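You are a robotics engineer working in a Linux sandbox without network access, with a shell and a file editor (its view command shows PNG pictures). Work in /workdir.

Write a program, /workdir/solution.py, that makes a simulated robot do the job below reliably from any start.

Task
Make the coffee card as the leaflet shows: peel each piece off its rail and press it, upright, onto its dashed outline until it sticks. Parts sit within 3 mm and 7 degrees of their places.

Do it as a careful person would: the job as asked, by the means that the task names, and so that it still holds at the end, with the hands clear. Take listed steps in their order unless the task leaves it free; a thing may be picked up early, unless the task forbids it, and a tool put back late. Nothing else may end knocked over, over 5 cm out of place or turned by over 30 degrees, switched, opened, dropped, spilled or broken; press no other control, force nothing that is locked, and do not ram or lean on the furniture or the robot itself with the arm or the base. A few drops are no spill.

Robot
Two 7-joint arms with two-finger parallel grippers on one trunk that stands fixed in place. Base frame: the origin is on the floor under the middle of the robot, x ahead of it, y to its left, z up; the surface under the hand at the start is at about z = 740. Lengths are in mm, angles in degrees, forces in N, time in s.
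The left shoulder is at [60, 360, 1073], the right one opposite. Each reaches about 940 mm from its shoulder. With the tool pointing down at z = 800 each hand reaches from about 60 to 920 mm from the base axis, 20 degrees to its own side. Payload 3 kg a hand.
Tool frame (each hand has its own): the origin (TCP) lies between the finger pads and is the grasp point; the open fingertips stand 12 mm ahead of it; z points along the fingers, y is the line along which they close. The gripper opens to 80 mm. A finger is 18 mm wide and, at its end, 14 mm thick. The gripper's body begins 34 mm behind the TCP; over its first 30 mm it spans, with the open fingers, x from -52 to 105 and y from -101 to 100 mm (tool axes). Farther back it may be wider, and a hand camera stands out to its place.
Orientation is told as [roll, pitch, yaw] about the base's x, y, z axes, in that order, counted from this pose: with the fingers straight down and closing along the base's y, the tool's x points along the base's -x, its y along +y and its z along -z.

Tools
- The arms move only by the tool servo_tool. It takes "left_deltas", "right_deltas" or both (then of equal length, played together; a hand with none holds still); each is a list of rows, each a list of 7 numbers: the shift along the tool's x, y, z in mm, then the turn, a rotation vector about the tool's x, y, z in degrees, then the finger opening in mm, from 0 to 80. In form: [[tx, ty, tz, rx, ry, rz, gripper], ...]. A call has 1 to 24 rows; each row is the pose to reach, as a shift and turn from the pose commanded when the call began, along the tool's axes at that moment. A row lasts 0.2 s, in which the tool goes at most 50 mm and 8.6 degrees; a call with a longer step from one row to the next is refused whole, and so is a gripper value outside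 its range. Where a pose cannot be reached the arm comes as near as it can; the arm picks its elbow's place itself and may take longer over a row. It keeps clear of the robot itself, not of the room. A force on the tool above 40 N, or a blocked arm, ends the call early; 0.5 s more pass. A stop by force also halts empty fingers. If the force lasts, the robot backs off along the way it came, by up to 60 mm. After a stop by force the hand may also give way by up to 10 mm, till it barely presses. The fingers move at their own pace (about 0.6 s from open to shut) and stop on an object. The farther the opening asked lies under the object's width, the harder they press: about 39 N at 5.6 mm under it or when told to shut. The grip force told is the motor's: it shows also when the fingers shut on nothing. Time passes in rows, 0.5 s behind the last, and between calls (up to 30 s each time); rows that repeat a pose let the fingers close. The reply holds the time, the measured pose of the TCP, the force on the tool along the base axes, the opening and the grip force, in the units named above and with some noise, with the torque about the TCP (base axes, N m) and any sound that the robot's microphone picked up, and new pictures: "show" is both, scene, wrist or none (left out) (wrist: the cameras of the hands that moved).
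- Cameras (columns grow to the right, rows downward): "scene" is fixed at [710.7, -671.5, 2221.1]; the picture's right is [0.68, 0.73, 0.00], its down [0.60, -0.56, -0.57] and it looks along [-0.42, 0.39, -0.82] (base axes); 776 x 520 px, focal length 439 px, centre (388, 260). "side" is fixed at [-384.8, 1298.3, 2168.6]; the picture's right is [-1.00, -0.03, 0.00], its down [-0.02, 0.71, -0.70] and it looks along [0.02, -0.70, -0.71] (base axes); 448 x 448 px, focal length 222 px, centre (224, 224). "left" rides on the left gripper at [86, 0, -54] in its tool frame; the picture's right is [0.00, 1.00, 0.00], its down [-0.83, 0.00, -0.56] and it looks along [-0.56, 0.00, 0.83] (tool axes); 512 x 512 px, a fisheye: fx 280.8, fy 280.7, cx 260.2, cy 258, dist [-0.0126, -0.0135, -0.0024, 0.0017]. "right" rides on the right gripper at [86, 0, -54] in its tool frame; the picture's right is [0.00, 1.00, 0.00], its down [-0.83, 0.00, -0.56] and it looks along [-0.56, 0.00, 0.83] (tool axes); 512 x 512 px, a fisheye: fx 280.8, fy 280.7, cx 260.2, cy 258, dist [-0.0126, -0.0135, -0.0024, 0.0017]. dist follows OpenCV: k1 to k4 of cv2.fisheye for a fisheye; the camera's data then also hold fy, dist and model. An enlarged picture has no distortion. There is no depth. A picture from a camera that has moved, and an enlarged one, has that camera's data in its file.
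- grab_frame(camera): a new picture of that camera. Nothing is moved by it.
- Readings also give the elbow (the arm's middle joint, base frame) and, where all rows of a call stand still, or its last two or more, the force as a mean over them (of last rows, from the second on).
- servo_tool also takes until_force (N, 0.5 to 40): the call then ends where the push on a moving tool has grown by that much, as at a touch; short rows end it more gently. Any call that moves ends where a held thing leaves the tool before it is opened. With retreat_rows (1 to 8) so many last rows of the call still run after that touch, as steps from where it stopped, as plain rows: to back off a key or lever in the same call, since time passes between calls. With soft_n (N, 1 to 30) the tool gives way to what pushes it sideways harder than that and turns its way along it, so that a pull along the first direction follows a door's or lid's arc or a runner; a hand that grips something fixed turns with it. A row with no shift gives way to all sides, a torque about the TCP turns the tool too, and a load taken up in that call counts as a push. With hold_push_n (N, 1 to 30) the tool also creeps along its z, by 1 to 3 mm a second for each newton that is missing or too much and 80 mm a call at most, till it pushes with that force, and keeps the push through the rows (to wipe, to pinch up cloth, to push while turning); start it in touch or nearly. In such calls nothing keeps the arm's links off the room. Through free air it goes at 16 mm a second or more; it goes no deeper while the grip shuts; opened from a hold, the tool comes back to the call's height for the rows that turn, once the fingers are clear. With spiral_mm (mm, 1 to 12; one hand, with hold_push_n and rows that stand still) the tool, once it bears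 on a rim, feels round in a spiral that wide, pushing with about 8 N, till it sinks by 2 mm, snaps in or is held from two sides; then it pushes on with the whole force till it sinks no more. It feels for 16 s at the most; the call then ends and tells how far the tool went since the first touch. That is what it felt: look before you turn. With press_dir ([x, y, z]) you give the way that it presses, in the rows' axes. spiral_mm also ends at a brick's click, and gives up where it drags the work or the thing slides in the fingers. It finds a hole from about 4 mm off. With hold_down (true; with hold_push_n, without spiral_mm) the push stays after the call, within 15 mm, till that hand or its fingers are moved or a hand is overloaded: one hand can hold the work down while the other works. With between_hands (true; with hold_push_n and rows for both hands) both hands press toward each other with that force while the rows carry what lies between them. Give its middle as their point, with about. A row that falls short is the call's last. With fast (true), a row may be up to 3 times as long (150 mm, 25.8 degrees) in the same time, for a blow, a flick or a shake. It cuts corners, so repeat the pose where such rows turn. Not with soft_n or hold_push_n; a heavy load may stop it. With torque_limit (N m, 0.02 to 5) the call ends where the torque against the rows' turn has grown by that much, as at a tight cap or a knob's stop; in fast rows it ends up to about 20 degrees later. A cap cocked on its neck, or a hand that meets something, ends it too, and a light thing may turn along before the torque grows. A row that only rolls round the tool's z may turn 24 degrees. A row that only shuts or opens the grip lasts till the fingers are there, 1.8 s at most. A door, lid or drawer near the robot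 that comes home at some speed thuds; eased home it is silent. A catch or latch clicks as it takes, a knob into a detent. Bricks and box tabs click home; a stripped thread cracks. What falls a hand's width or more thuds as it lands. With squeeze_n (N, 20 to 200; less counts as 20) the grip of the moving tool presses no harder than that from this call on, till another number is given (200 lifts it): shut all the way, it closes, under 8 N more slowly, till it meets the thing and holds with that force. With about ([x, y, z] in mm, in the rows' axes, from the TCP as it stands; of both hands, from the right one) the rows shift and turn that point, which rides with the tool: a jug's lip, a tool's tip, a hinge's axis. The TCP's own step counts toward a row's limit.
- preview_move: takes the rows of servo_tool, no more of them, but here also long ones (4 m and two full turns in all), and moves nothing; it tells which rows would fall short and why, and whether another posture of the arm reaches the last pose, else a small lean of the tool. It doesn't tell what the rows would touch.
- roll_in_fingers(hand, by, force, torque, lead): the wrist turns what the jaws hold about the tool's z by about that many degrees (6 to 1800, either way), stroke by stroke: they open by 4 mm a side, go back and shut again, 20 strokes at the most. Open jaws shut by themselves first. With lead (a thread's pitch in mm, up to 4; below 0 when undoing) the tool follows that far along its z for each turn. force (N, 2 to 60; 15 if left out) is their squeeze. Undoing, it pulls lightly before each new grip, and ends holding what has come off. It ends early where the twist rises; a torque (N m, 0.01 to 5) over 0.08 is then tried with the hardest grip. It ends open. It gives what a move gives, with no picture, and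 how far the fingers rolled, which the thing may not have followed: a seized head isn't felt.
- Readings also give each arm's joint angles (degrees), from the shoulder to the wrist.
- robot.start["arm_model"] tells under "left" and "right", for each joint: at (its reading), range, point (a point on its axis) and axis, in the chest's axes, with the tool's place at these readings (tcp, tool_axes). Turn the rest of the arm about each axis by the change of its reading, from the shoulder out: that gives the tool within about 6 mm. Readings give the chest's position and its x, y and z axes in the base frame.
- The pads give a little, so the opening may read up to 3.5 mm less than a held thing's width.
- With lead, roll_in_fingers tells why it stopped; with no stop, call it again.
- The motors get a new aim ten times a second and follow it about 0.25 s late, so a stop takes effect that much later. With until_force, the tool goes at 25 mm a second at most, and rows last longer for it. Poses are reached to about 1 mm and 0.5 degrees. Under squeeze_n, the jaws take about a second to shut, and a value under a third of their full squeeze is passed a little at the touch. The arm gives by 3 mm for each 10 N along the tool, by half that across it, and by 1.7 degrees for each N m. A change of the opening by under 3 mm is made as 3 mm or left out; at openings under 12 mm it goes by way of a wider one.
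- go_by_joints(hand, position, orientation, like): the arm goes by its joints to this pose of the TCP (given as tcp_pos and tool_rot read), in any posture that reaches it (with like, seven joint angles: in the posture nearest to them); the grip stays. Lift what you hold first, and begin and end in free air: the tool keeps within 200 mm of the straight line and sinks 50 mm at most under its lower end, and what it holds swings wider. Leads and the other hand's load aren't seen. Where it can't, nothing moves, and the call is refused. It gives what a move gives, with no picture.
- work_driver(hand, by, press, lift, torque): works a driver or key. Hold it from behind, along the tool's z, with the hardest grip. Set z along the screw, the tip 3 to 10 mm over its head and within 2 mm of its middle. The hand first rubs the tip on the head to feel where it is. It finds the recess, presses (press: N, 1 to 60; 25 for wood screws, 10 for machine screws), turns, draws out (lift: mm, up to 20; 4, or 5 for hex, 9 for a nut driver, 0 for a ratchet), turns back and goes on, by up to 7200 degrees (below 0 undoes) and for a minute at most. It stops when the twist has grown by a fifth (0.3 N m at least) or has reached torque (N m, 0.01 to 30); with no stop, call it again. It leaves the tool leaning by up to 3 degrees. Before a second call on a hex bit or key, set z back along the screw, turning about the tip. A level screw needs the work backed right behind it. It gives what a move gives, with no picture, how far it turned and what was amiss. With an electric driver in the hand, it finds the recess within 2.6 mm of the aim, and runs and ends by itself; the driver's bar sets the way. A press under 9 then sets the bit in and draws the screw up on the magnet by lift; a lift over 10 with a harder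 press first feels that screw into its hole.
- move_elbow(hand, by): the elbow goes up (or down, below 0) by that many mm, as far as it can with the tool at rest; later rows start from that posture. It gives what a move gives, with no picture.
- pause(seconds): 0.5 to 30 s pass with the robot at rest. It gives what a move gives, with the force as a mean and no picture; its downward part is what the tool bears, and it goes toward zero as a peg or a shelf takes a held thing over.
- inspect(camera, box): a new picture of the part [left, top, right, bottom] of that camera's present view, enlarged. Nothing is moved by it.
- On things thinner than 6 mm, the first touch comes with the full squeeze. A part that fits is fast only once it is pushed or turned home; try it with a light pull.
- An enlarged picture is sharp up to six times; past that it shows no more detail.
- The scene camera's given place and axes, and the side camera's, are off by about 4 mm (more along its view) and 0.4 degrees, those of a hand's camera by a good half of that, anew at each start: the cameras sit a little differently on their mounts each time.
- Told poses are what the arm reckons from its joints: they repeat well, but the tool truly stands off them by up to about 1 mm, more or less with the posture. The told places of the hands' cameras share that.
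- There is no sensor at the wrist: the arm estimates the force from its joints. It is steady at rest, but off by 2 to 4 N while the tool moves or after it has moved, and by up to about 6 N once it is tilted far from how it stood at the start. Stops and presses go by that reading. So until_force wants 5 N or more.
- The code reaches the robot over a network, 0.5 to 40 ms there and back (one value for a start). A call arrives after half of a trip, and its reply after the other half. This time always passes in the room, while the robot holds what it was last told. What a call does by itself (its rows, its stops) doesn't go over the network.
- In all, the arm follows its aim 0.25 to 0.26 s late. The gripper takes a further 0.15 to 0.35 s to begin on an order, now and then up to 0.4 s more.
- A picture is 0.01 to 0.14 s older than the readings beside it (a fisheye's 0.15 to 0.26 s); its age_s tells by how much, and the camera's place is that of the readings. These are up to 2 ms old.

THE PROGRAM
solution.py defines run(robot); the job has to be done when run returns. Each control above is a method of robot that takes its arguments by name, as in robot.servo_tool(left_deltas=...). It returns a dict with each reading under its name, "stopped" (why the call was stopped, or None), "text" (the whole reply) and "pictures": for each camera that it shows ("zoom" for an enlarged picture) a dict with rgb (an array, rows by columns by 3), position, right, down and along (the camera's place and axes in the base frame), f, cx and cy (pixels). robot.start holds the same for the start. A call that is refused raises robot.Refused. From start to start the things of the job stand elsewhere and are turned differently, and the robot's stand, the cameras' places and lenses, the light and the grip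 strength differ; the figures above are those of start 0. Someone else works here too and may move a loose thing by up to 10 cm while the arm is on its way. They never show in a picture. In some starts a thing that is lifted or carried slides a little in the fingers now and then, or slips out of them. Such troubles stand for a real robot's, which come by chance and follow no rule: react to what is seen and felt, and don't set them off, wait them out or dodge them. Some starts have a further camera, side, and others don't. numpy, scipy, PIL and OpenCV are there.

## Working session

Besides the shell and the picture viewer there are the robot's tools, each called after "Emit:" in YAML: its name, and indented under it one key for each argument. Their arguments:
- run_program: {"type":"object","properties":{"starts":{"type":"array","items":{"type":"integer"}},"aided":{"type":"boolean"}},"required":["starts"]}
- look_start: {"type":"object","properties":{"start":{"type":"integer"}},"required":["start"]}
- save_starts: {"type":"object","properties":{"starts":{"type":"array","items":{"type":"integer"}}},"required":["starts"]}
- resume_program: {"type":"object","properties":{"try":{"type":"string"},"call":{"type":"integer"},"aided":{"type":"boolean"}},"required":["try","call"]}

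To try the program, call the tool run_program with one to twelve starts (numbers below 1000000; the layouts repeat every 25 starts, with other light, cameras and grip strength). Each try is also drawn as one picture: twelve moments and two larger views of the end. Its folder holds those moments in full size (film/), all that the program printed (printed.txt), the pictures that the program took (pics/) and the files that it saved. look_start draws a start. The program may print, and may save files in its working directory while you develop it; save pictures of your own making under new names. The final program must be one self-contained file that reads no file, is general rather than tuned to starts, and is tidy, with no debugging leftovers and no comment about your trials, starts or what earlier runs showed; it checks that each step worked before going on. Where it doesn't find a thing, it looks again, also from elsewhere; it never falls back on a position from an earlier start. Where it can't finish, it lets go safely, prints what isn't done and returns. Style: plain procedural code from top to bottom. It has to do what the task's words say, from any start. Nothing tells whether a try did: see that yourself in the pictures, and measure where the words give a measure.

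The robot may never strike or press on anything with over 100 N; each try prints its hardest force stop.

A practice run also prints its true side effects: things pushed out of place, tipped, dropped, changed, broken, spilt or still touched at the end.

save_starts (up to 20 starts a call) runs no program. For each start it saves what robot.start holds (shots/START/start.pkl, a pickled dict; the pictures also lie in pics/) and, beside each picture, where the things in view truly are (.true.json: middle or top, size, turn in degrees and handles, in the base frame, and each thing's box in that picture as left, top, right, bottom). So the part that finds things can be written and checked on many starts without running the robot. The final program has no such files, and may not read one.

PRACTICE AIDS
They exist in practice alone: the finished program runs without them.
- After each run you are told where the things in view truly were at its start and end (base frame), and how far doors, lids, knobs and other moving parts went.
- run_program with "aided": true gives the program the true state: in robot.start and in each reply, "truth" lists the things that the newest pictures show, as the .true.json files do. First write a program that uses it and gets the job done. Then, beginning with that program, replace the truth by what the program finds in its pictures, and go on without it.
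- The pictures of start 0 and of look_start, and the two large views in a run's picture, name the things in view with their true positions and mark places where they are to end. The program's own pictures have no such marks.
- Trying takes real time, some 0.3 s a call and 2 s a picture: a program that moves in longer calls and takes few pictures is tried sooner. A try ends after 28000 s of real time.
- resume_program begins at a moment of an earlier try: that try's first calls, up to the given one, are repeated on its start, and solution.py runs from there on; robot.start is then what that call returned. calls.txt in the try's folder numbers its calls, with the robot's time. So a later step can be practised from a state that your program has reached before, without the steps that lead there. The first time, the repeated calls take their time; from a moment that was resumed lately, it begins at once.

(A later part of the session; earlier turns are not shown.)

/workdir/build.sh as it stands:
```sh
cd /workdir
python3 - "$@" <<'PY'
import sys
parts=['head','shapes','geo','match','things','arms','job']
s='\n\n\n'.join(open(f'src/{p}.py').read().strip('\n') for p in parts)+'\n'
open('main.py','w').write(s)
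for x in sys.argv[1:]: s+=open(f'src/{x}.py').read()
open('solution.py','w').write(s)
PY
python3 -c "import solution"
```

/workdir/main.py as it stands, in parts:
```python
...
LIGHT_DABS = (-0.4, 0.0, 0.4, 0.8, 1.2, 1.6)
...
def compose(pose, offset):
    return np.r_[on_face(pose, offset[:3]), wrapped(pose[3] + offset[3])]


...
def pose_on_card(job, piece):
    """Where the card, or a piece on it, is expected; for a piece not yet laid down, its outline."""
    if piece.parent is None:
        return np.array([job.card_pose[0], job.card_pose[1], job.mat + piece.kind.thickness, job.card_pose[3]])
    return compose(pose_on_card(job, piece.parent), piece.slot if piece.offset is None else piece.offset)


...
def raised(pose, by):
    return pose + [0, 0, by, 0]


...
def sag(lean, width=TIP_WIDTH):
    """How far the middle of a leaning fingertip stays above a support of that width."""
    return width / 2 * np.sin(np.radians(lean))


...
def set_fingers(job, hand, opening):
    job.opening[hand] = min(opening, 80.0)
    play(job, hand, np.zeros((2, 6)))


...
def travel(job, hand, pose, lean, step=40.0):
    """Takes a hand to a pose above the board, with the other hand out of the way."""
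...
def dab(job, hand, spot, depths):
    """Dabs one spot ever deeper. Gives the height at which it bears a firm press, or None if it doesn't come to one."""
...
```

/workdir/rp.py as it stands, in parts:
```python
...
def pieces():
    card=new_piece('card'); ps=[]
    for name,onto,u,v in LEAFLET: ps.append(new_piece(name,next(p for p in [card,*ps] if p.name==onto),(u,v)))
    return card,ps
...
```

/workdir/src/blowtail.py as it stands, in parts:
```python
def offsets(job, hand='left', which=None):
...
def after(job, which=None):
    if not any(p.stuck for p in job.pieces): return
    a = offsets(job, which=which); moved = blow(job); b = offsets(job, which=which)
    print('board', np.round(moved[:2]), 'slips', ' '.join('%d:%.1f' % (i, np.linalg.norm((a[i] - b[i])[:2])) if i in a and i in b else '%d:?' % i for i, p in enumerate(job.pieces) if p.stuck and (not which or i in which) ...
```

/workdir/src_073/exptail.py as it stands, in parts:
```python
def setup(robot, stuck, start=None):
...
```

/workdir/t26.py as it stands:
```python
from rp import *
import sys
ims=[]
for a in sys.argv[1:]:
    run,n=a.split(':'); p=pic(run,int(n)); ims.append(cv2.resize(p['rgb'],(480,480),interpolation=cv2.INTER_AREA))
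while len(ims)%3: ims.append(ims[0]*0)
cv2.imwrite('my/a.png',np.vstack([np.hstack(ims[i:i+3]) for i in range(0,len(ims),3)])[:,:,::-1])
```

Emit:
resume_program:
  try: "074_start38"
  call: 1007

```text
start 38: the program ran to its end; ended at 1433 s after 51 calls; force stops 0; side effects: none; picture: runs/076_start38/film.png
truly, at the start (base frame, mm): tan ribbed panel middle [680.0, 285.0, 760.0], turned -90.0 degrees; white lower panel middle [585.0, 285.0, 760.0], turned -90.0 degrees; red cup cutout middle [595.0, -165.0, 761.0], turned -90.0 degrees; steam cutout middle [680.0, -166.0, 761.0], turned -90.0 degrees; small heart cutout middle [760.0, -165.0, 761.0], turned -90.0 degrees; teal cup cutout middle [595.0, -220.0, 761.0], turned -90.0 degrees; steam cutout middle [680.0, -221.0, 761.0], turned -90.0 degrees; small heart cutout middle [760.0, -220.0, 761.0], turned -90.0 degrees; yellow cup cutout middle [595.0, -110.0, 761.0], turned -90.0 degrees; steam cutout middle [680.0, -111.0, 761.0], turned -90.0 degrees; small heart cutout middle [760.0, -110.0, 761.0], turned -90.0 degrees; oval coffee label middle [770.0, 330.0, 761.0], turned -90.0 degrees; pink greeting banner middle [770.0, 240.0, 761.0], turned -90.0 degrees; large brown card middle [680.0, 60.0, 751.0], turned -90.0 degrees; green project board middle [680.0, 60.0, 749.0], turned -90.0 degrees
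truly, at the end (base frame, mm): tan ribbed panel middle [708.0, 32.0, 753.0], turned -88.0 degrees; white lower panel middle [649.0, 28.0, 753.0], turned -90.0 degrees; red cup cutout middle [655.0, 93.0, 755.0], turned -90.0 degrees; steam cutout middle [700.0, 5.0, 755.0], turned -90.0 degrees; small heart cutout middle [760.0, -197.0, 761.0], turned -90.0 degrees; teal cup cutout middle [654.0, 0.0, 755.0], turned -90.0 degrees; steam cutout middle [700.0, -32.0, 755.0], turned -88.0 degrees; small heart cutout middle [760.0, -252.0, 761.0], turned -90.0 degrees; yellow cup cutout middle [654.0, -37.0, 755.0], turned -90.0 degrees; steam cutout middle [698.0, 97.0, 755.0], turned -89.0 degrees; small heart cutout middle [760.0, -142.0, 761.0], turned -90.0 degrees; oval coffee label middle [654.0, 46.0, 755.0], turned -89.0 degrees; pink greeting banner middle [719.0, 52.0, 755.0], turned -89.0 degrees; large brown card middle [679.0, 28.0, 751.0], turned -90.0 degrees; green project board middle [679.0, 27.0, 749.0], turned -90.0 degrees; coffee card leaflet middle [967.0, 128.0, 873.0], turned -91.0 degrees
board [  0. -34.] slips 0:? 1:?
```

Emit:
resume_program:
  try: "074_start38"
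  call: 750

```text
start 38: the program ran to its end; ended at 1120 s after 46 calls; force stops 0; side effects: none; picture: runs/077_start38/film.png
truly, at the start (base frame, mm): tan ribbed panel middle [680.0, 285.0, 760.0], turned -90.0 degrees; white lower panel middle [585.0, 285.0, 760.0], turned -90.0 degrees; red cup cutout middle [595.0, -165.0, 761.0], turned -90.0 degrees; steam cutout middle [680.0, -166.0, 761.0], turned -90.0 degrees; small heart cutout middle [760.0, -165.0, 761.0], turned -90.0 degrees; teal cup cutout middle [595.0, -220.0, 761.0], turned -90.0 degrees; steam cutout middle [680.0, -221.0, 761.0], turned -90.0 degrees; small heart cutout middle [760.0, -220.0, 761.0], turned -90.0 degrees; yellow cup cutout middle [595.0, -110.0, 761.0], turned -90.0 degrees; steam cutout middle [680.0, -111.0, 761.0], turned -90.0 degrees; small heart cutout middle [760.0, -110.0, 761.0], turned -90.0 degrees; oval coffee label middle [770.0, 330.0, 761.0], turned -90.0 degrees; pink greeting banner middle [770.0, 240.0, 761.0], turned -90.0 degrees; large brown card middle [680.0, 60.0, 751.0], turned -90.0 degrees; green project board middle [680.0, 60.0, 749.0], turned -90.0 degrees
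truly, at the end (base frame, mm): tan ribbed panel middle [707.0, 27.0, 753.0], turned -88.0 degrees; white lower panel middle [647.0, 27.0, 753.0], turned -90.0 degrees; red cup cutout middle [653.0, 93.0, 755.0], turned -90.0 degrees; steam cutout middle [679.0, -199.0, 761.0], turned -90.0 degrees; small heart cutout middle [759.0, -198.0, 761.0], turned -90.0 degrees; teal cup cutout middle [652.0, 0.0, 755.0], turned -90.0 degrees; steam cutout middle [679.0, -254.0, 761.0], turned -90.0 degrees; small heart cutout middle [759.0, -253.0, 761.0], turned -90.0 degrees; yellow cup cutout middle [652.0, -37.0, 755.0], turned -90.0 degrees; steam cutout middle [678.0, -144.0, 761.0], turned -90.0 degrees; small heart cutout middle [759.0, -143.0, 761.0], turned -90.0 degrees; oval coffee label middle [653.0, 46.0, 755.0], turned -89.0 degrees; pink greeting banner middle [718.0, 46.0, 755.0], turned -89.0 degrees; large brown card middle [677.0, 27.0, 751.0], turned -90.0 degrees; green project board middle [678.0, 27.0, 749.0], turned -90.0 degrees; coffee card leaflet middle [967.0, 128.0, 873.0], turned -91.0 degrees
board [ -2. -34.] slips 0:0.1 1:?
```

```bash
cd /workdir && awk '$1>1040 && $1<1336' runs/074_start38/log.txt | grep -v "fit [^t]\|held\|\.\.\.$" | sed 's/err \[[^]]*\]//; s/stopped in row//; s/guess.*//; s/   */ /g' | awk '!(/ [lr] [12] / && /gap 0.0/)' | awk '{ if (/gap 0.0/ && / [lr] 4 /) { match($0,/F \[[^]]*\]/); split(substr($0,RSTART+3,RLENGTH-4),f,", "); if (f[3]+0<6) next }; if (/\[[0-9.]+, -?[0-9.]+, (7[7-9]|[89][0-9]|10[0-9])[0-9]\./ && / [lr] /) next; print}' | cut -c1-130 | head -120
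```

```text
1044.8 survey => True S [677.21, 60.84, 750.9, -90.0] {'heart': 3, 'steam': 3}
1044.8 choose => 
1051.7 fit tan panel pic 130 [0.83] [706.96, 59.75, 753.9, -88.46] dz 0.0 
1051.7 fit tan panel pic 130 [0.83, 0.71, 0.6] [706.96, 59.75, 753.9, -88.46] dz 0.0 
1051.7 check_place => True 1.1,0.6,-0.6
1056.2 l 6 [705.9, 125.0, 759.5, 0.6] F [0.6, 1.1, 2.2] gap 0.0 18.3 
1075.6 l 4 [705.1, 125.1, 757.2, 0.6] F [-0.3, 0.7, 6.6] gap 0.0 17.9 
1077.9 l 4 [704.9, 125.3, 757.0, 0.6] F [0.3, 1.3, 8.4] gap 0.0 18.2 
1080.1 l 4 [705.2, 125.1, 757.1, 0.6] F [-2.1, 4.3, 13.3] gap 0.0 18.0 
1084.2 l 5 [705.6, 125.3, 759.2, 0.6] F [-0.4, 2.6, 1.7] gap 0.0 18.5 
1100.1 press => True P
1100.1 fit tan panel pic 131 [0.81] [706.72, 59.99, 753.9, -88.44] dz 0.0 
1100.1 fit tan panel pic 131 [0.81, 0.68, 0.66] [706.72, 59.99, 753.9, -88.44] dz 0.0 
1100.1 check_place => True 1.0,0.7,-0.7
1100.1 choose => 
1109.5 r 2 [679.7, -165.9, 763.8, -0.1] F [-0.4, -0.1, 2.1] gap 21.5 0.0 
1111.5 r 16 [679.4, -165.8, 759.0, -0.1] F [0.0, 0.4, 2.6] gap 21.5 0.0 8 (right hand): TOUCH 
1112.2 r 1 [679.4, -165.8, 759.0, -0.1] F [-0.2, 0.2, 2.4] gap 21.5 0.1 
1113.7 r 2 [679.4, -165.8, 759.0, -0.6] F [0.2, 0.2, 2.3] gap 17.5 0.0 
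1114.6 r 2 [679.4, -165.8, 759.0, -0.5] F [-0.1, 0.8, 1.4] gap 13.5 25.8 
1116.3 pick_up => [0.1, 0.22, 3.0, -89.8] mat 751.0 
1125.4 survey => True S [675.91, 61.39, 751.0, -90.0] {'heart': 3, 'steam': 2}
1125.4 choose => 
1139.6 l 2 [691.5, -5.2, 767.7, 4.8] F [0.3, 3.2, 2.0] gap 21.1 0.2 
1140.5 l 2 [691.9, -5.6, 759.8, 4.8] F [-0.6, 1.6, 2.0] gap 21.1 0.1 
1143.0 l 12 [691.7, -5.7, 753.7, 4.9] F [-1.1, 1.3, 3.1] gap 21.1 0.0 10 (left hand): TOUCH 
1143.8 l 1 [692.4, -5.0, 753.6, 4.8] F [-0.1, 1.9, 1.6] gap 21.1 0.1 
1145.2 l 2 [692.4, -5.1, 753.6, 4.8] F [0.4, 2.3, 1.4] gap 16.9 0.1 
1146.7 l 2 [692.4, -5.1, 753.6, 4.8] F [0.3, 2.8, 0.6] gap 13.9 20.2 
1147.8 l 3 [692.0, -4.9, 757.3, 4.8] F [1.3, 0.8, 0.1] gap 13.9 20.3 
1149.1 pick_up => [-0.04, 0.51, 3.1, -89.69] mat 750.9 
1150.6 fit tan panel pic 141 [0.78] [707.56, 60.25, 753.9, -88.42] dz 0.0 
1150.6 fit tan panel pic 141 [0.78, 0.54, 0.53] [707.56, 60.25, 753.9, -88.42] dz 0.0 
1150.6 line_up => [-0.66, 0.47, 3.1, -96.55] 
1152.3 l 2 [700.4, 32.8, 768.6, 7.9] F [1.7, 2.7, 1.6] gap 13.9 20.8 
1153.8 l 5 [699.8, 33.6, 758.0, 7.9] F [1.4, 3.2, 1.7] gap 13.9 20.2 
1155.2 l 3 [700.3, 32.9, 754.7, 7.9] F [-0.2, 1.5, 0.8] gap 13.9 20.6 
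1155.2 lay_down => True 
1156.4 l 2 [700.4, 33.0, 754.6, 7.9] F [-0.1, 1.5, 0.8] gap 21.9 0.1 
1158.1 fit tan panel pic 143 [0.77] [707.56, 60.29, 753.9, -88.42] dz 0.0 
1158.1 fit tan panel pic 143 [0.77, 0.59, 0.54] [707.56, 60.29, 753.9, -88.42] dz 0.0 
1158.1 check_place => True 0.4,-0.2,-1.5
1163.1 l 6 [708.1, 32.7, 759.8, -0.2] F [1.2, 1.8, 1.4] gap 0.0 20.2 
1178.0 l 4 [708.1, 33.2, 757.3, -0.2] F [1.4, 0.9, 6.1] gap 0.0 20.8 
1182.5 l 4 [707.9, 33.1, 757.3, -0.2] F [1.1, 2.7, 7.2] gap 0.0 20.5 
1184.8 l 4 [707.6, 33.2, 757.3, -0.2] F [-1.0, 3.6, 7.9] gap 0.0 20.6 
1187.1 l 4 [707.5, 33.5, 757.1, -0.2] F [-0.8, 2.8, 10.7] gap 0.0 19.9 
1191.2 l 5 [707.8, 32.8, 758.9, -0.2] F [2.2, 3.5, -0.3] gap 0.0 19.9 
1207.0 press => True P
1207.0 fit tan panel pic 144 [0.79] [706.96, 60.79, 753.9, -88.35] dz 0.0 
1207.0 fit tan panel pic 144 [0.79, 0.62, 0.58] [706.96, 60.79, 753.9, -88.35] dz 0.0 
1207.0 check_place => True 0.4,-0.2,-1.7
1207.0 choose => 
1216.9 r 2 [680.7, -220.4, 764.0, -0.4] F [-1.4, 1.3, 0.7] gap 21.5 0.1 
1218.8 r 16 [680.5, -220.2, 759.2, -0.4] F [-0.8, 0.6, 2.2] gap 21.5 0.2 7 (right hand): TOUCH 
1219.6 r 1 [679.8, -221.1, 759.0, -0.4] F [-0.8, 0.3, 2.2] gap 21.5 0.1 
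1221.0 r 2 [680.2, -220.8, 759.1, -0.4] F [-0.7, 0.4, 2.3] gap 17.5 0.1 
1221.9 r 2 [679.8, -220.1, 759.3, -0.4] F [-0.5, 0.3, 2.9] gap 13.5 25.8 
1223.8 pick_up => [-0.22, -0.08, 2.9, -89.79] mat 751.2 
1233.0 survey => True S [676.41, 61.71, 751.2, -90.0] {'heart': 3, 'steam': 1}
1233.0 choose => 
1240.9 lying [694.8, -96.15, 758.39, -97.7] [3.04, -17.81] slope(3,-18)@153
1245.2 r 2 [695.3, -96.3, 769.3, -7.7] F [-1.5, 0.3, 0.9] gap 21.5 0.0 
1246.1 r 2 [695.1, -96.1, 760.0, -7.6] F [0.0, 1.0, 3.7] gap 21.5 0.1 
1249.3 r 13 [695.4, -96.0, 751.1, -8.1] F [0.4, 1.4, 1.9] gap 21.5 0.1 13 (right hand): TOUCH 
1250.0 r 1 [695.1, -96.3, 751.1, -8.0] F [1.8, 2.6, 1.2] gap 21.1 0.0 
1251.4 r 2 [695.1, -96.4, 751.1, -8.0] F [0.0, 1.4, 1.8] gap 17.1 0.0 
1252.9 r 2 [695.2, -96.3, 751.2, -8.0] F [0.1, 1.1, 1.7] gap 13.9 18.7 
1254.0 r 3 [695.1, -96.4, 754.9, -8.0] F [-1.1, 0.5, -1.2] gap 13.9 18.0 
1255.3 pick_up => [-0.43, 0.1, 7.19, -89.7] mat 751.2 
1257.3 fit tan panel pic 154 [0.85] [707.8, 59.92, 754.2, -88.36] dz 0.0 
1257.3 fit tan panel pic 154 [0.85, 0.46, 0.4] [707.8, 59.92, 754.2, -88.36] dz 0.0 
1257.3 line_up => [0.84, 0.65, 7.19, -94.23] 
1259.0 r 2 [700.3, -5.2, 768.8, 5.6] F [0.3, 0.3, 2.5] gap 13.9 18.8 
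1260.5 r 5 [700.7, -4.2, 759.0, 5.6] F [-0.2, 0.5, 1.6] gap 13.9 19.0 
1261.9 r 3 [700.4, -4.7, 754.9, 5.6] F [-0.9, -0.2, 0.9] gap 13.9 18.3 
1261.9 lay_down => True 
1263.2 r 2 [700.4, -4.7, 754.8, 5.6] F [-0.8, -0.2, 1.3] gap 21.9 0.1 
1265.0 fit tan panel pic 156 [0.9] [707.4, 59.98, 754.2, -88.25] dz 0.0 
1265.0 fit tan panel pic 156 [0.9, 0.51, 0.45] [707.4, 59.98, 754.2, -88.25] dz 0.0 
1265.0 check_place => True 0.3,-2.4,0.2
1265.0 choose => 
1268.2 r 2 [698.7, -4.2, 767.1, 2.1] F [-0.6, 1.1, 1.6] gap 21.9 0.0 
1269.2 r 2 [698.9, -4.4, 759.6, 2.1] F [-0.2, 0.4, 1.9] gap 21.9 0.0 
1271.5 r 12 [699.1, -4.3, 753.7, 2.1] F [-0.4, -0.3, 1.6] gap 21.9 0.1 9 (right hand): TOUCH 
1272.2 r 1 [699.1, -4.3, 753.7, 2.1] F [-0.4, -0.2, 1.7] gap 21.9 0.1 
1273.4 r 2 [699.1, -4.3, 753.7, 2.1] F [-0.4, 0.1, 1.0] gap 17.9 0.1 
1275.9 r 3 [699.2, -4.2, 757.5, 2.1] F [-0.1, -0.3, -0.5] gap 13.5 25.6 
1277.2 pick_up => [-0.09, 0.26, 2.9, -89.92] mat 751.2 
1278.5 fit tan panel pic 158 [0.87] [707.93, 59.83, 754.2, -88.36] dz 0.0 
1278.5 fit tan panel pic 158 [0.87, 0.47, 0.41] [707.93, 59.83, 754.2, -88.36] dz 0.0 
1278.5 line_up => [0.42, 0.74, 2.9, -92.57] 
1280.3 r 2 [701.1, -5.2, 768.7, 4.0] F [-0.6, 1.6, 2.2] gap 13.5 26.4 
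1281.8 r 5 [700.4, -4.9, 758.3, 4.0] F [-0.3, 0.6, 1.6] gap 13.5 25.0 
1283.2 r 3 [700.7, -4.9, 755.1, 4.0] F [-0.2, 0.8, 2.0] gap 13.5 25.8 
1283.2 lay_down => True 
1285.0 r 2 [700.7, -4.9, 755.1, 4.0] F [-0.1, 1.1, 2.1] gap 21.5 0.1 
1286.8 fit tan panel pic 160 [0.9] [707.68, 59.72, 754.2, -88.36] dz 0.0 
1286.8 fit tan panel pic 160 [0.9, 0.54, 0.48] [707.69, 59.72, 754.2, -88.37] dz 0.0 
1286.8 check_place => True 0.4,-0.6,-0.3
1291.2 r 5 [709.0, -4.0, 760.3, 1.1] F [-0.3, 0.0, 1.2] gap 0.0 17.8 
1310.6 r 4 [709.3, -4.3, 757.1, 1.1] F [-2.7, -0.3, 6.0] gap 0.0 18.1 
1312.9 r 4 [708.9, -4.6, 757.1, 1.1] F [-0.6, 0.2, 7.5] gap 0.0 17.9 
1315.2 r 4 [708.7, -4.6, 757.2, 1.1] F [-1.6, -0.4, 10.6] gap 0.0 18.7 
1319.3 r 5 [708.9, -4.0, 759.0, 1.1] F [-0.6, 0.7, 1.7] gap 0.0 18.5 
1335.1 press => True P
1335.1 fit tan panel pic 161 [0.92] [708.74, 59.47, 754.2, -88.6] dz 0.0 
1335.1 fit tan panel pic 161 [0.92, 0.5, 0.44] [708.74, 59.47, 754.2, -88.6] dz 0.0 
1335.1 check_place => True 0.3,-0.5,-0.2
1335.1 choose => 
```

```bash
cd /workdir && cat > src/exp4.py <<'EOF'


def run(robot):
    job = setup(robot, 10)
    hand, tan = 'left', job.pieces[1]
    offsets(job, which=[1]); print(tan.offset - tan.slot)
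    job.lean[hand] = 5; set_fingers(job, hand, 0)
    spot = compose(pose_on_card(job, tan), np.array([-12, -13, sag(5), 0.]))
    travel(job, hand, raised(spot, 25), 5)
    dab(job, hand, spot, LIGHT_DABS)
    after(job, [1])
EOF
sh build.sh devtail blowtail setup exp4
```

```text
(no output)
```

Emit:
resume_program:
  try: "074_start38"
  call: 1007

```text
start 38: the program ran to its end; ended at 1414 s after 57 calls; force stops 0; side effects: none; picture: runs/078_start38/film.png
truly, at the start (base frame, mm): tan ribbed panel middle [680.0, 285.0, 760.0], turned -90.0 degrees; white lower panel middle [585.0, 285.0, 760.0], turned -90.0 degrees; red cup cutout middle [595.0, -165.0, 761.0], turned -90.0 degrees; steam cutout middle [680.0, -166.0, 761.0], turned -90.0 degrees; small heart cutout middle [760.0, -165.0, 761.0], turned -90.0 degrees; teal cup cutout middle [595.0, -220.0, 761.0], turned -90.0 degrees; steam cutout middle [680.0, -221.0, 761.0], turned -90.0 degrees; small heart cutout middle [760.0, -220.0, 761.0], turned -90.0 degrees; yellow cup cutout middle [595.0, -110.0, 761.0], turned -90.0 degrees; steam cutout middle [680.0, -111.0, 761.0], turned -90.0 degrees; small heart cutout middle [760.0, -110.0, 761.0], turned -90.0 degrees; oval coffee label middle [770.0, 330.0, 761.0], turned -90.0 degrees; pink greeting banner middle [770.0, 240.0, 761.0], turned -90.0 degrees; large brown card middle [680.0, 60.0, 751.0], turned -90.0 degrees; green project board middle [680.0, 60.0, 749.0], turned -90.0 degrees
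truly, at the end (base frame, mm): tan ribbed panel middle [708.0, 26.0, 753.0], turned -88.0 degrees; white lower panel middle [648.0, 27.0, 753.0], turned -90.0 degrees; red cup cutout middle [654.0, 93.0, 755.0], turned -90.0 degrees; steam cutout middle [700.0, -1.0, 755.0], turned -89.0 degrees; small heart cutout middle [759.0, -198.0, 761.0], turned -90.0 degrees; teal cup cutout middle [653.0, 0.0, 755.0], turned -90.0 degrees; steam cutout middle [700.0, -38.0, 755.0], turned -88.0 degrees; small heart cutout middle [759.0, -253.0, 761.0], turned -90.0 degrees; yellow cup cutout middle [653.0, -37.0, 755.0], turned -90.0 degrees; steam cutout middle [698.0, 92.0, 755.0], turned -89.0 degrees; small heart cutout middle [759.0, -143.0, 761.0], turned -90.0 degrees; oval coffee label middle [654.0, 46.0, 755.0], turned -89.0 degrees; pink greeting banner middle [719.0, 46.0, 755.0], turned -89.0 degrees; large brown card middle [679.0, 27.0, 751.0], turned -90.0 degrees; green project board middle [678.0, 26.0, 749.0], turned -90.0 degrees; coffee card leaflet middle [967.0, 128.0, 873.0], turned -91.0 degrees
[ 0.55049144 -1.82837497  0.          2.07659007]
board [ -0. -34.] slips 1:0.1
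```

```bash
cd /workdir && grep "gap 0.0" runs/078_start38/log.txt | sed 's/err \[[^]]*\]//; s/   */ /g' | grep " l 4 " | cut -c1-90
```

```text
1365.8 l 4 [694.6, 72.6, 780.2, -88.5] F [1.0, 1.8, -0.5] gap 0.0 19.5 
1369.4 l 4 [694.9, 72.8, 755.1, -88.5] F [-0.4, 2.8, 1.5] gap 0.0 19.9 
1371.7 l 4 [695.0, 73.0, 755.0, -88.5] F [0.9, 3.8, 0.9] gap 0.0 18.9 
1374.0 l 4 [695.1, 72.9, 754.3, -88.5] F [0.4, 1.6, 2.0] gap 0.0 19.9 
1376.2 l 4 [694.9, 72.9, 754.3, -88.5] F [1.6, 3.2, 2.6] gap 0.0 19.9 
1378.5 l 4 [695.3, 72.9, 754.1, -88.5] F [0.8, 2.0, 3.3] gap 0.0 19.7 
1380.7 l 4 [695.1, 73.0, 754.2, -88.5] F [-0.2, 2.6, 5.2] gap 0.0 19.7 
1397.6 l 4 [677.3, 366.9, 743.2, -89.9] F [0.1, 2.8, 2.1] gap 0.0 20.7 
```

```bash
cd /workdir && awk '/DROP\(168,10\)/{c++} /^heart/{if(c)exit} c>=1' runs/074_start36/log.txt | grep -E "^steam|lying|TOUCH|pick_up =>|left the|gap [1-9][0-9.]* [1-9][0-9]*\.[0-9] *$" | head -48 | cut -c1-170 | sed 's/err \[[^]]*\]//; s/stopped in row//; s/guess.*//; s/   */ /g'; python3 t26.py 074_start36:{258,266,282,290,306,330}
```

```text
(no output)
```

View /workdir/my/a.png

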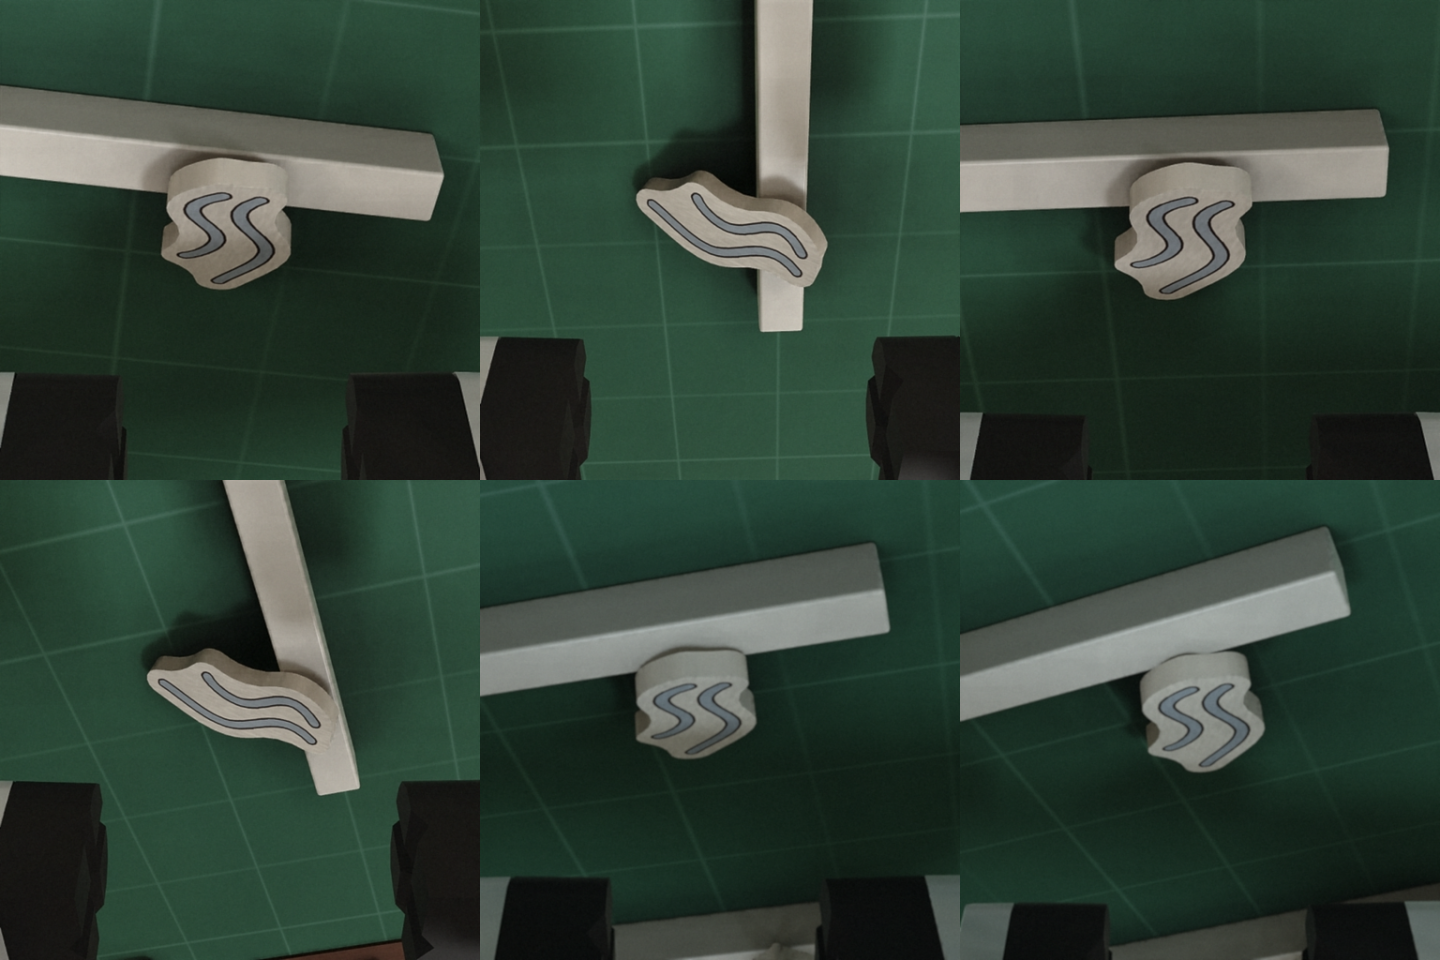

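```bash
cd /workdir && awk '/pic 258 /{c++} /^heart/{if(c)exit} c>=1' runs/074_start36/log.txt | grep -E "^steam|lying|TOUCH|pick_up =>|left the|gap [1-9][0-9.]* [1-9][0-9]*\.[0-9] *$" | head -44 | cut -c1-170 | sed 's/err \[[^]]*\]//; s/stopped in row//; s/guess.*//; s/   */ /g'
```

```text
1735.0 lying [688.98, -156.56, 758.41, -90.88] [-0.41, -24.36] slope(-0,-24)@258
1741.8 r 13 [688.2, -156.4, 759.1, -0.6] F [1.1, 2.0, 1.0] gap 21.2 0.0 4 (right hand): TOUCH 
1745.3 pick_up => None mat 751.1 PICKFAIL
steam r/-180/0
1771.4 lying [687.11, -156.54, 759.08, -101.01] [3.88, -24.72] slope(4,-25)@266
1780.8 r 14 [686.6, -157.5, 751.0, 79.0] F [1.2, 2.1, 1.7] gap 35.2 0.0 13 (right hand): TOUCH 
1784.3 pick_up => None mat 751.1 PICKFAIL
steam r/90/0-
1811.2 lying [688.1, -157.16, 759.48, -100.32] [4.38, -24.5] slope(4,-24)@274
1819.1 r 14 [681.9, -156.2, 759.0, -10.1] F [0.8, 0.9, 4.3] gap 21.6 0.2 5 (right hand): TOUCH 
1822.5 pick_up => None mat 751.1 PICKFAIL
steam r/90/0+
1847.2 lying [688.31, -157.11, 759.81, -105.77] [7.55, -23.45] slope(8,-23)@282
1855.2 r 14 [693.6, -158.3, 759.0, -15.8] F [0.9, 0.6, 1.5] gap 21.6 0.0 6 (right hand): TOUCH 
1858.1 pick_up => None mat 751.1 PICKFAIL
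steam r/-180/0+
1892.9 r 12 [686.5, -159.5, 758.8, 54.6] F [0.0, 2.6, 0.2] gap 35.6 0.1 4 (right hand): TOUCH 
1895.6 pick_up => None mat 751.1 PICKFAIL
steam r/-180/0-
1920.2 r 12 [695.2, -151.6, 759.3, 55.0] F [1.1, 2.9, 3.7] gap 35.6 0.0 3 (right hand): TOUCH 
1923.9 pick_up => None mat 751.1 PICKFAIL
steam l/90/10
1943.1 lying [694.42, -159.34, 757.45, -108.5] [5.34, -17.57] slope(5,-18)@306
1950.7 l 14 [693.3, -160.4, 760.3, -18.8] F [0.0, 0.1, 2.0] gap 20.8 0.0 6 (left hand): TOUCH 
1954.3 pick_up => None mat 751.0 PICKFAIL
steam l/0/15
1970.8 lying [693.87, -157.78, 758.69, -107.06] [4.71, -15.14] slope(5,-15)@314
1979.9 l 15 [694.1, -157.5, 761.5, -107.6] F [0.3, -1.9, 2.1] gap 36.0 0.1 5 (left hand): TOUCH 
1982.8 pick_up => None mat 751.0 PICKFAIL
steam l/90/10-
2002.1 lying [695.08, -157.86, 757.96, -110.89] [7.47, -16.39] slope(7,-16)@322
2010.7 l 14 [689.6, -156.2, 760.5, -21.2] F [0.1, -1.9, 2.5] gap 20.8 0.1 5 (left hand): TOUCH 
2014.2 pick_up => None mat 751.0 PICKFAIL
steam l/90/10+
2027.9 lying [695.19, -156.46, 758.66, -112.42] [7.94, -16.26] slope(8,-16)@330
2037.3 l 15 [701.2, -158.7, 752.5, -22.6] F [-0.2, -0.1, 2.8] gap 20.8 0.4 12 (left hand): TOUCH 
2040.8 l 2 [701.0, -158.7, 752.5, -22.7] F [-1.0, 0.4, 2.3] gap 13.6 17.7 
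2041.7 l 2 [701.1, -158.8, 755.0, -22.7] F [-0.4, -1.0, 0.6] gap 13.6 17.3 
2043.0 l 4 [701.0, -158.4, 783.5, -22.6] F [-3.0, -2.5, 0.3] gap 13.6 17.6 
2043.0 pick_up => [-6.2, -0.2, 6.16, -89.72] mat 751.0 
2045.1 l 8 [706.4, -54.1, 781.0, -0.3] F [0.0, -1.7, 3.5] gap 13.6 17.2 
2046.9 l 2 [707.6, -53.3, 769.7, 0.2] F [-0.5, -0.5, 4.3] gap 13.6 18.4 
2048.4 l 5 [707.7, -53.2, 760.0, 0.2] F [-0.7, -1.2, 2.9] gap 13.6 17.9 
2049.7 l 3 [707.9, -54.3, 759.8, -4.8] F [-0.1, -1.3, 0.6] gap 13.6 17.9 
```

```bash
cd /workdir && python3 t26.py 074_start34:{153,190,198,206,214} 074_start38:40; for n in 153 190 198 206 214; do grep "pic $n " runs/074_start34/log.txt | head -1 | cut -c1-100; done;  grep "pic 40 " runs/074_start38/log.txt | cut -c1-90 | sed -n '1p;$p'
```

```text
1368.1     fit heart pic 153 [0.33] [647.41, 153.39, 765.5, -81.68] dz 6.5 guess [654.94, 156.22, 75
1620.9     fit heart pic 190 [0.52] [657.49, 19.49, 753.06, -96.2] dz -5.94 guess [654.44, 22.69, 75
1648.7     fit heart pic 198 [0.44] [656.5, 16.61, 750.6, -90.99] dz -8.4 guess [654.36, 23.93, 759.
1676.4     fit heart pic 206 [0.51] [660.21, 22.12, 750.6, -97.22] dz -8.4 guess [654.39, 24.75, 759
1702.3     fit heart pic 214 [0.5] [655.99, 18.76, 758.56, -90.42] dz 0.26 guess [653.94, 22.54, 758
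 433.3     fit yellow cup pic 40 [0.17] [621.93, -33.94, 764.64, -84.03] dz 5.54 guess [63
 433.3     fit yellow cup pic 40 [0.17] [621.93, -33.94, 764.64, -84.03] dz 5.54 guess [63
```

View /workdir/my/a.png

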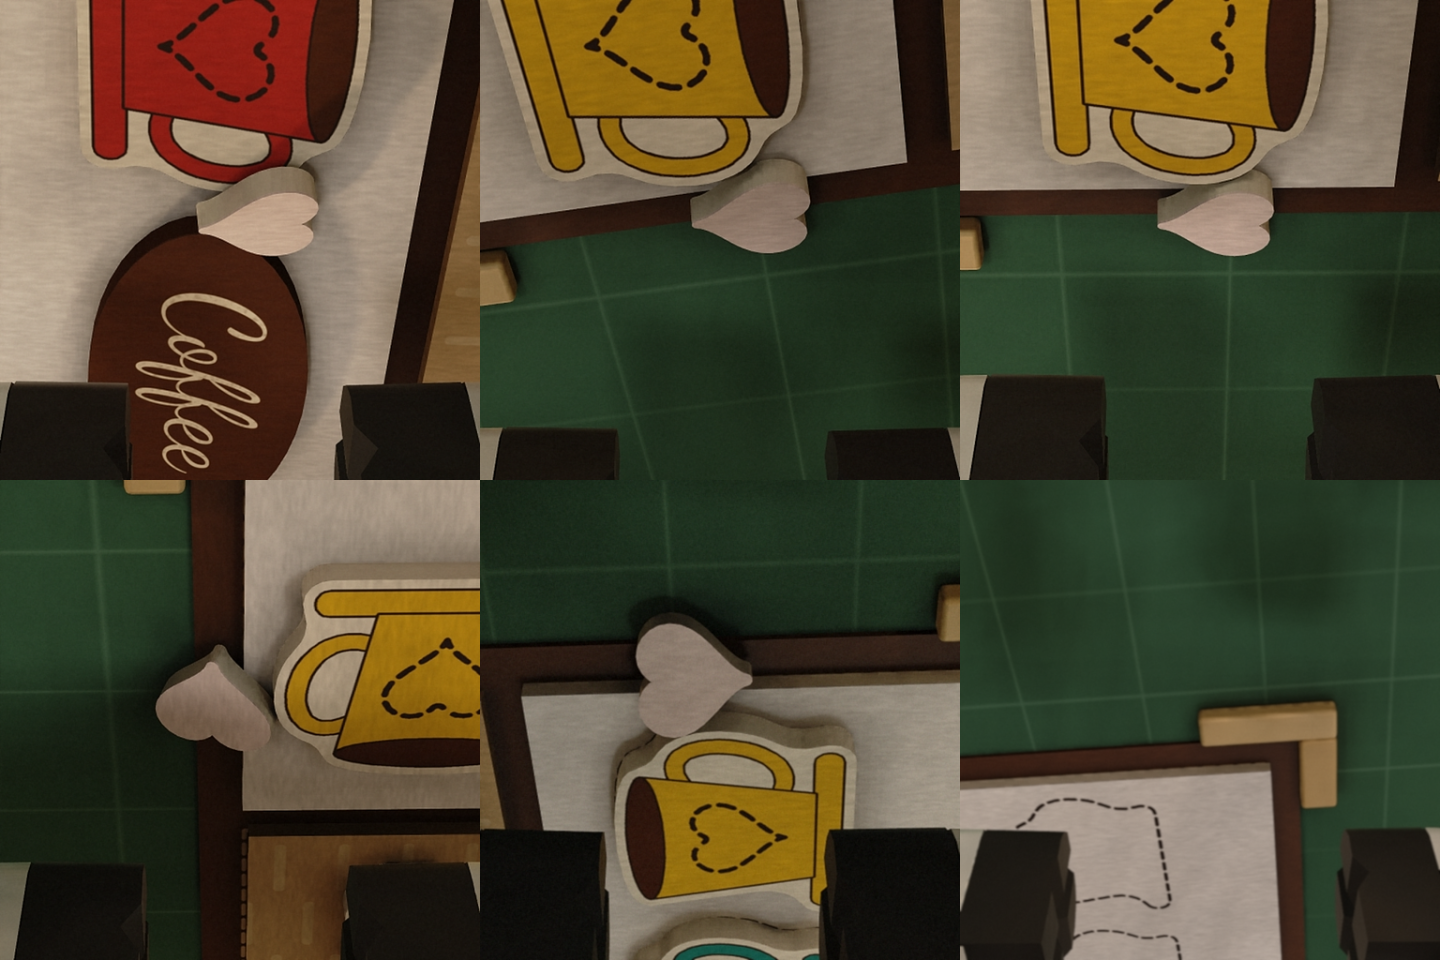

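```bash
cd /workdir && grep "fit yellow" runs/074_start38/log.txt | sed 's/guess//; s/   */ /g' | awk '{k=$5" "$6; if(k!=p)print; p=k}' | cut -c1-190 | head -6; awk '$1>404 && $1<434' runs/074_start38/log.txt | grep -v "fit " | sed 's/err \[[^]]*\]//; s/   */ /g' | cut -c1-150; python3 t26.py 074_start38:{35,38,47}
```

```text
 7.7 fit yellow cup pic 8 [0.86, 0.85, 0.84, 0.47, 0.44, 0.43, 0.36] [595.26, -108.14, 761.89, -89.72] dz -0.11 [679.11, 61.53, 762.0, -90.0] t 2.6
 60.8 fit yellow cup pic 16 [0.86, 0.85, 0.84, 0.48, 0.48, 0.47, 0.38] [595.23, -108.47, 760.8, -89.85] dz -1.1 [679.32, 61.94, 761.9, -90.0] t 2.3
 254.2 fit yellow cup pic 29 [0.85, 0.85, 0.85, 0.48, 0.48, 0.48, 0.38] [595.02, -108.29, 761.96, -89.98] dz 0.16 [677.52, 61.82, 761.8, -90.0] t 1.8
 395.7 fit yellow cup pic 32 [0.9] [594.74, -111.21, 762.45, -90.02] dz 3.45 [595.02, -108.37, 759.0, -89.98] t 0.2
 416.5 fit yellow cup pic 39 [0.75, 0.75, 0.71, 0.56, 0.54, 0.53, 0.38] [593.37, -218.84, 761.99, -89.59] dz -0.11 [675.7, 61.3, 762.1, -90.0] t 1.7
 433.3 fit yellow cup pic 40 [0.17] [621.93, -33.94, 764.64, -84.03] dz 5.54 [630.15, -39.91, 759.1, -94.73] t 0.2
 405.1 r 2 [594.9, -111.2, 758.0, 89.7] F [-0.6, -0.2, 0.1] gap 26.8 17.9 
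 406.4 r 4 [594.8, -111.1, 762.9, 89.7] F [-2.0, 0.5, 0.1] gap 26.8 17.9 
 407.5 r 3 [595.1, -110.9, 784.0, 89.7] F [-0.1, 0.4, -0.7] gap 26.8 17.7 
 407.5 pick_up => [0.33, 0.18, 4.1, -179.72] mat 751.1 
 409.4 r 7 [632.9, -43.5, 781.3, 86.0] F [-1.4, -1.5, 1.7] gap 26.8 18.2 
 410.6 r 2 [632.9, -43.5, 781.4, 86.0] F [-1.6, -1.4, 1.4] gap 30.8 0.1 
 412.0 r 2 [632.8, -43.5, 781.3, 86.0] F [-1.5, -1.3, 1.4] gap 33.8 0.0 
 413.1 r 3 [632.9, -43.5, 784.4, 86.0] F [-1.5, -0.7, 0.7] gap 33.8 0.1 
 413.1 survey ...
 416.5 r 14 [657.9, 61.0, 1061.4, 0.0] F [-0.3, 0.3, 1.0] gap 33.8 0.0 
 416.5 survey => True S [675.7, 61.3, 751.1, -90.0] {'yellow cup': 1, 'oval': 1, 'banner': 1, 'heart': 3, 'teal cup': 1, 'red cup': 1, 'steam': 3}
 416.5 choose ...
 416.5 choose => 
 433.3 r 14 [630.3, -39.5, 784.1, 85.0] F [-2.0, 1.5, 1.5] gap 33.8 0.1 
 433.3 pick_up ...
 433.3 lying None [0.0, 0.0] slope(0,0)NOFIT@40
 433.3 pick_up => None mat 751.1 PICKFAIL
```

View /workdir/my/a.png

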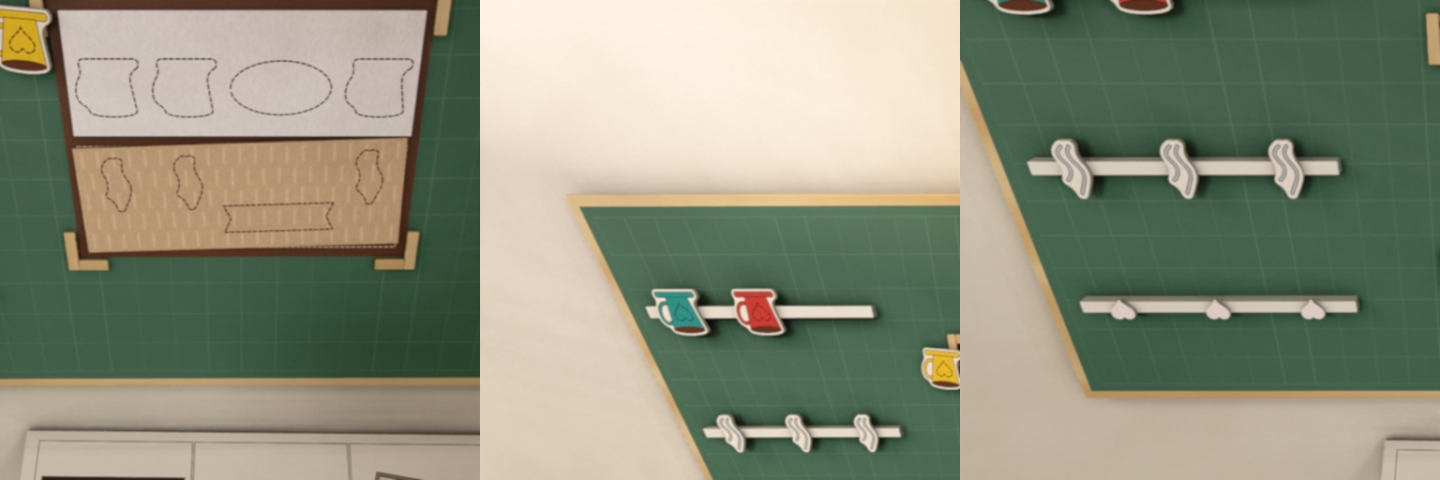

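```bash
cd /workdir && awk '$1>433.5 && $1<470' runs/074_start38/log.txt | grep "fit yellow\|pick_up" | sed 's/guess.*//; s/   */ /g' | cut -c1-150
```

```text
 446.2 fit yellow cup pic 47 [0.8, 0.76, 0.75, 0.56, 0.55, 0.54, 0.38] [562.61, -57.72, 758.6, -101.82] dz -3.5 
 461.5 pick_up ...
 461.5 fit yellow cup pic 48 [0.93] [564.14, -59.52, 754.28, -101.94] dz -4.82 
```

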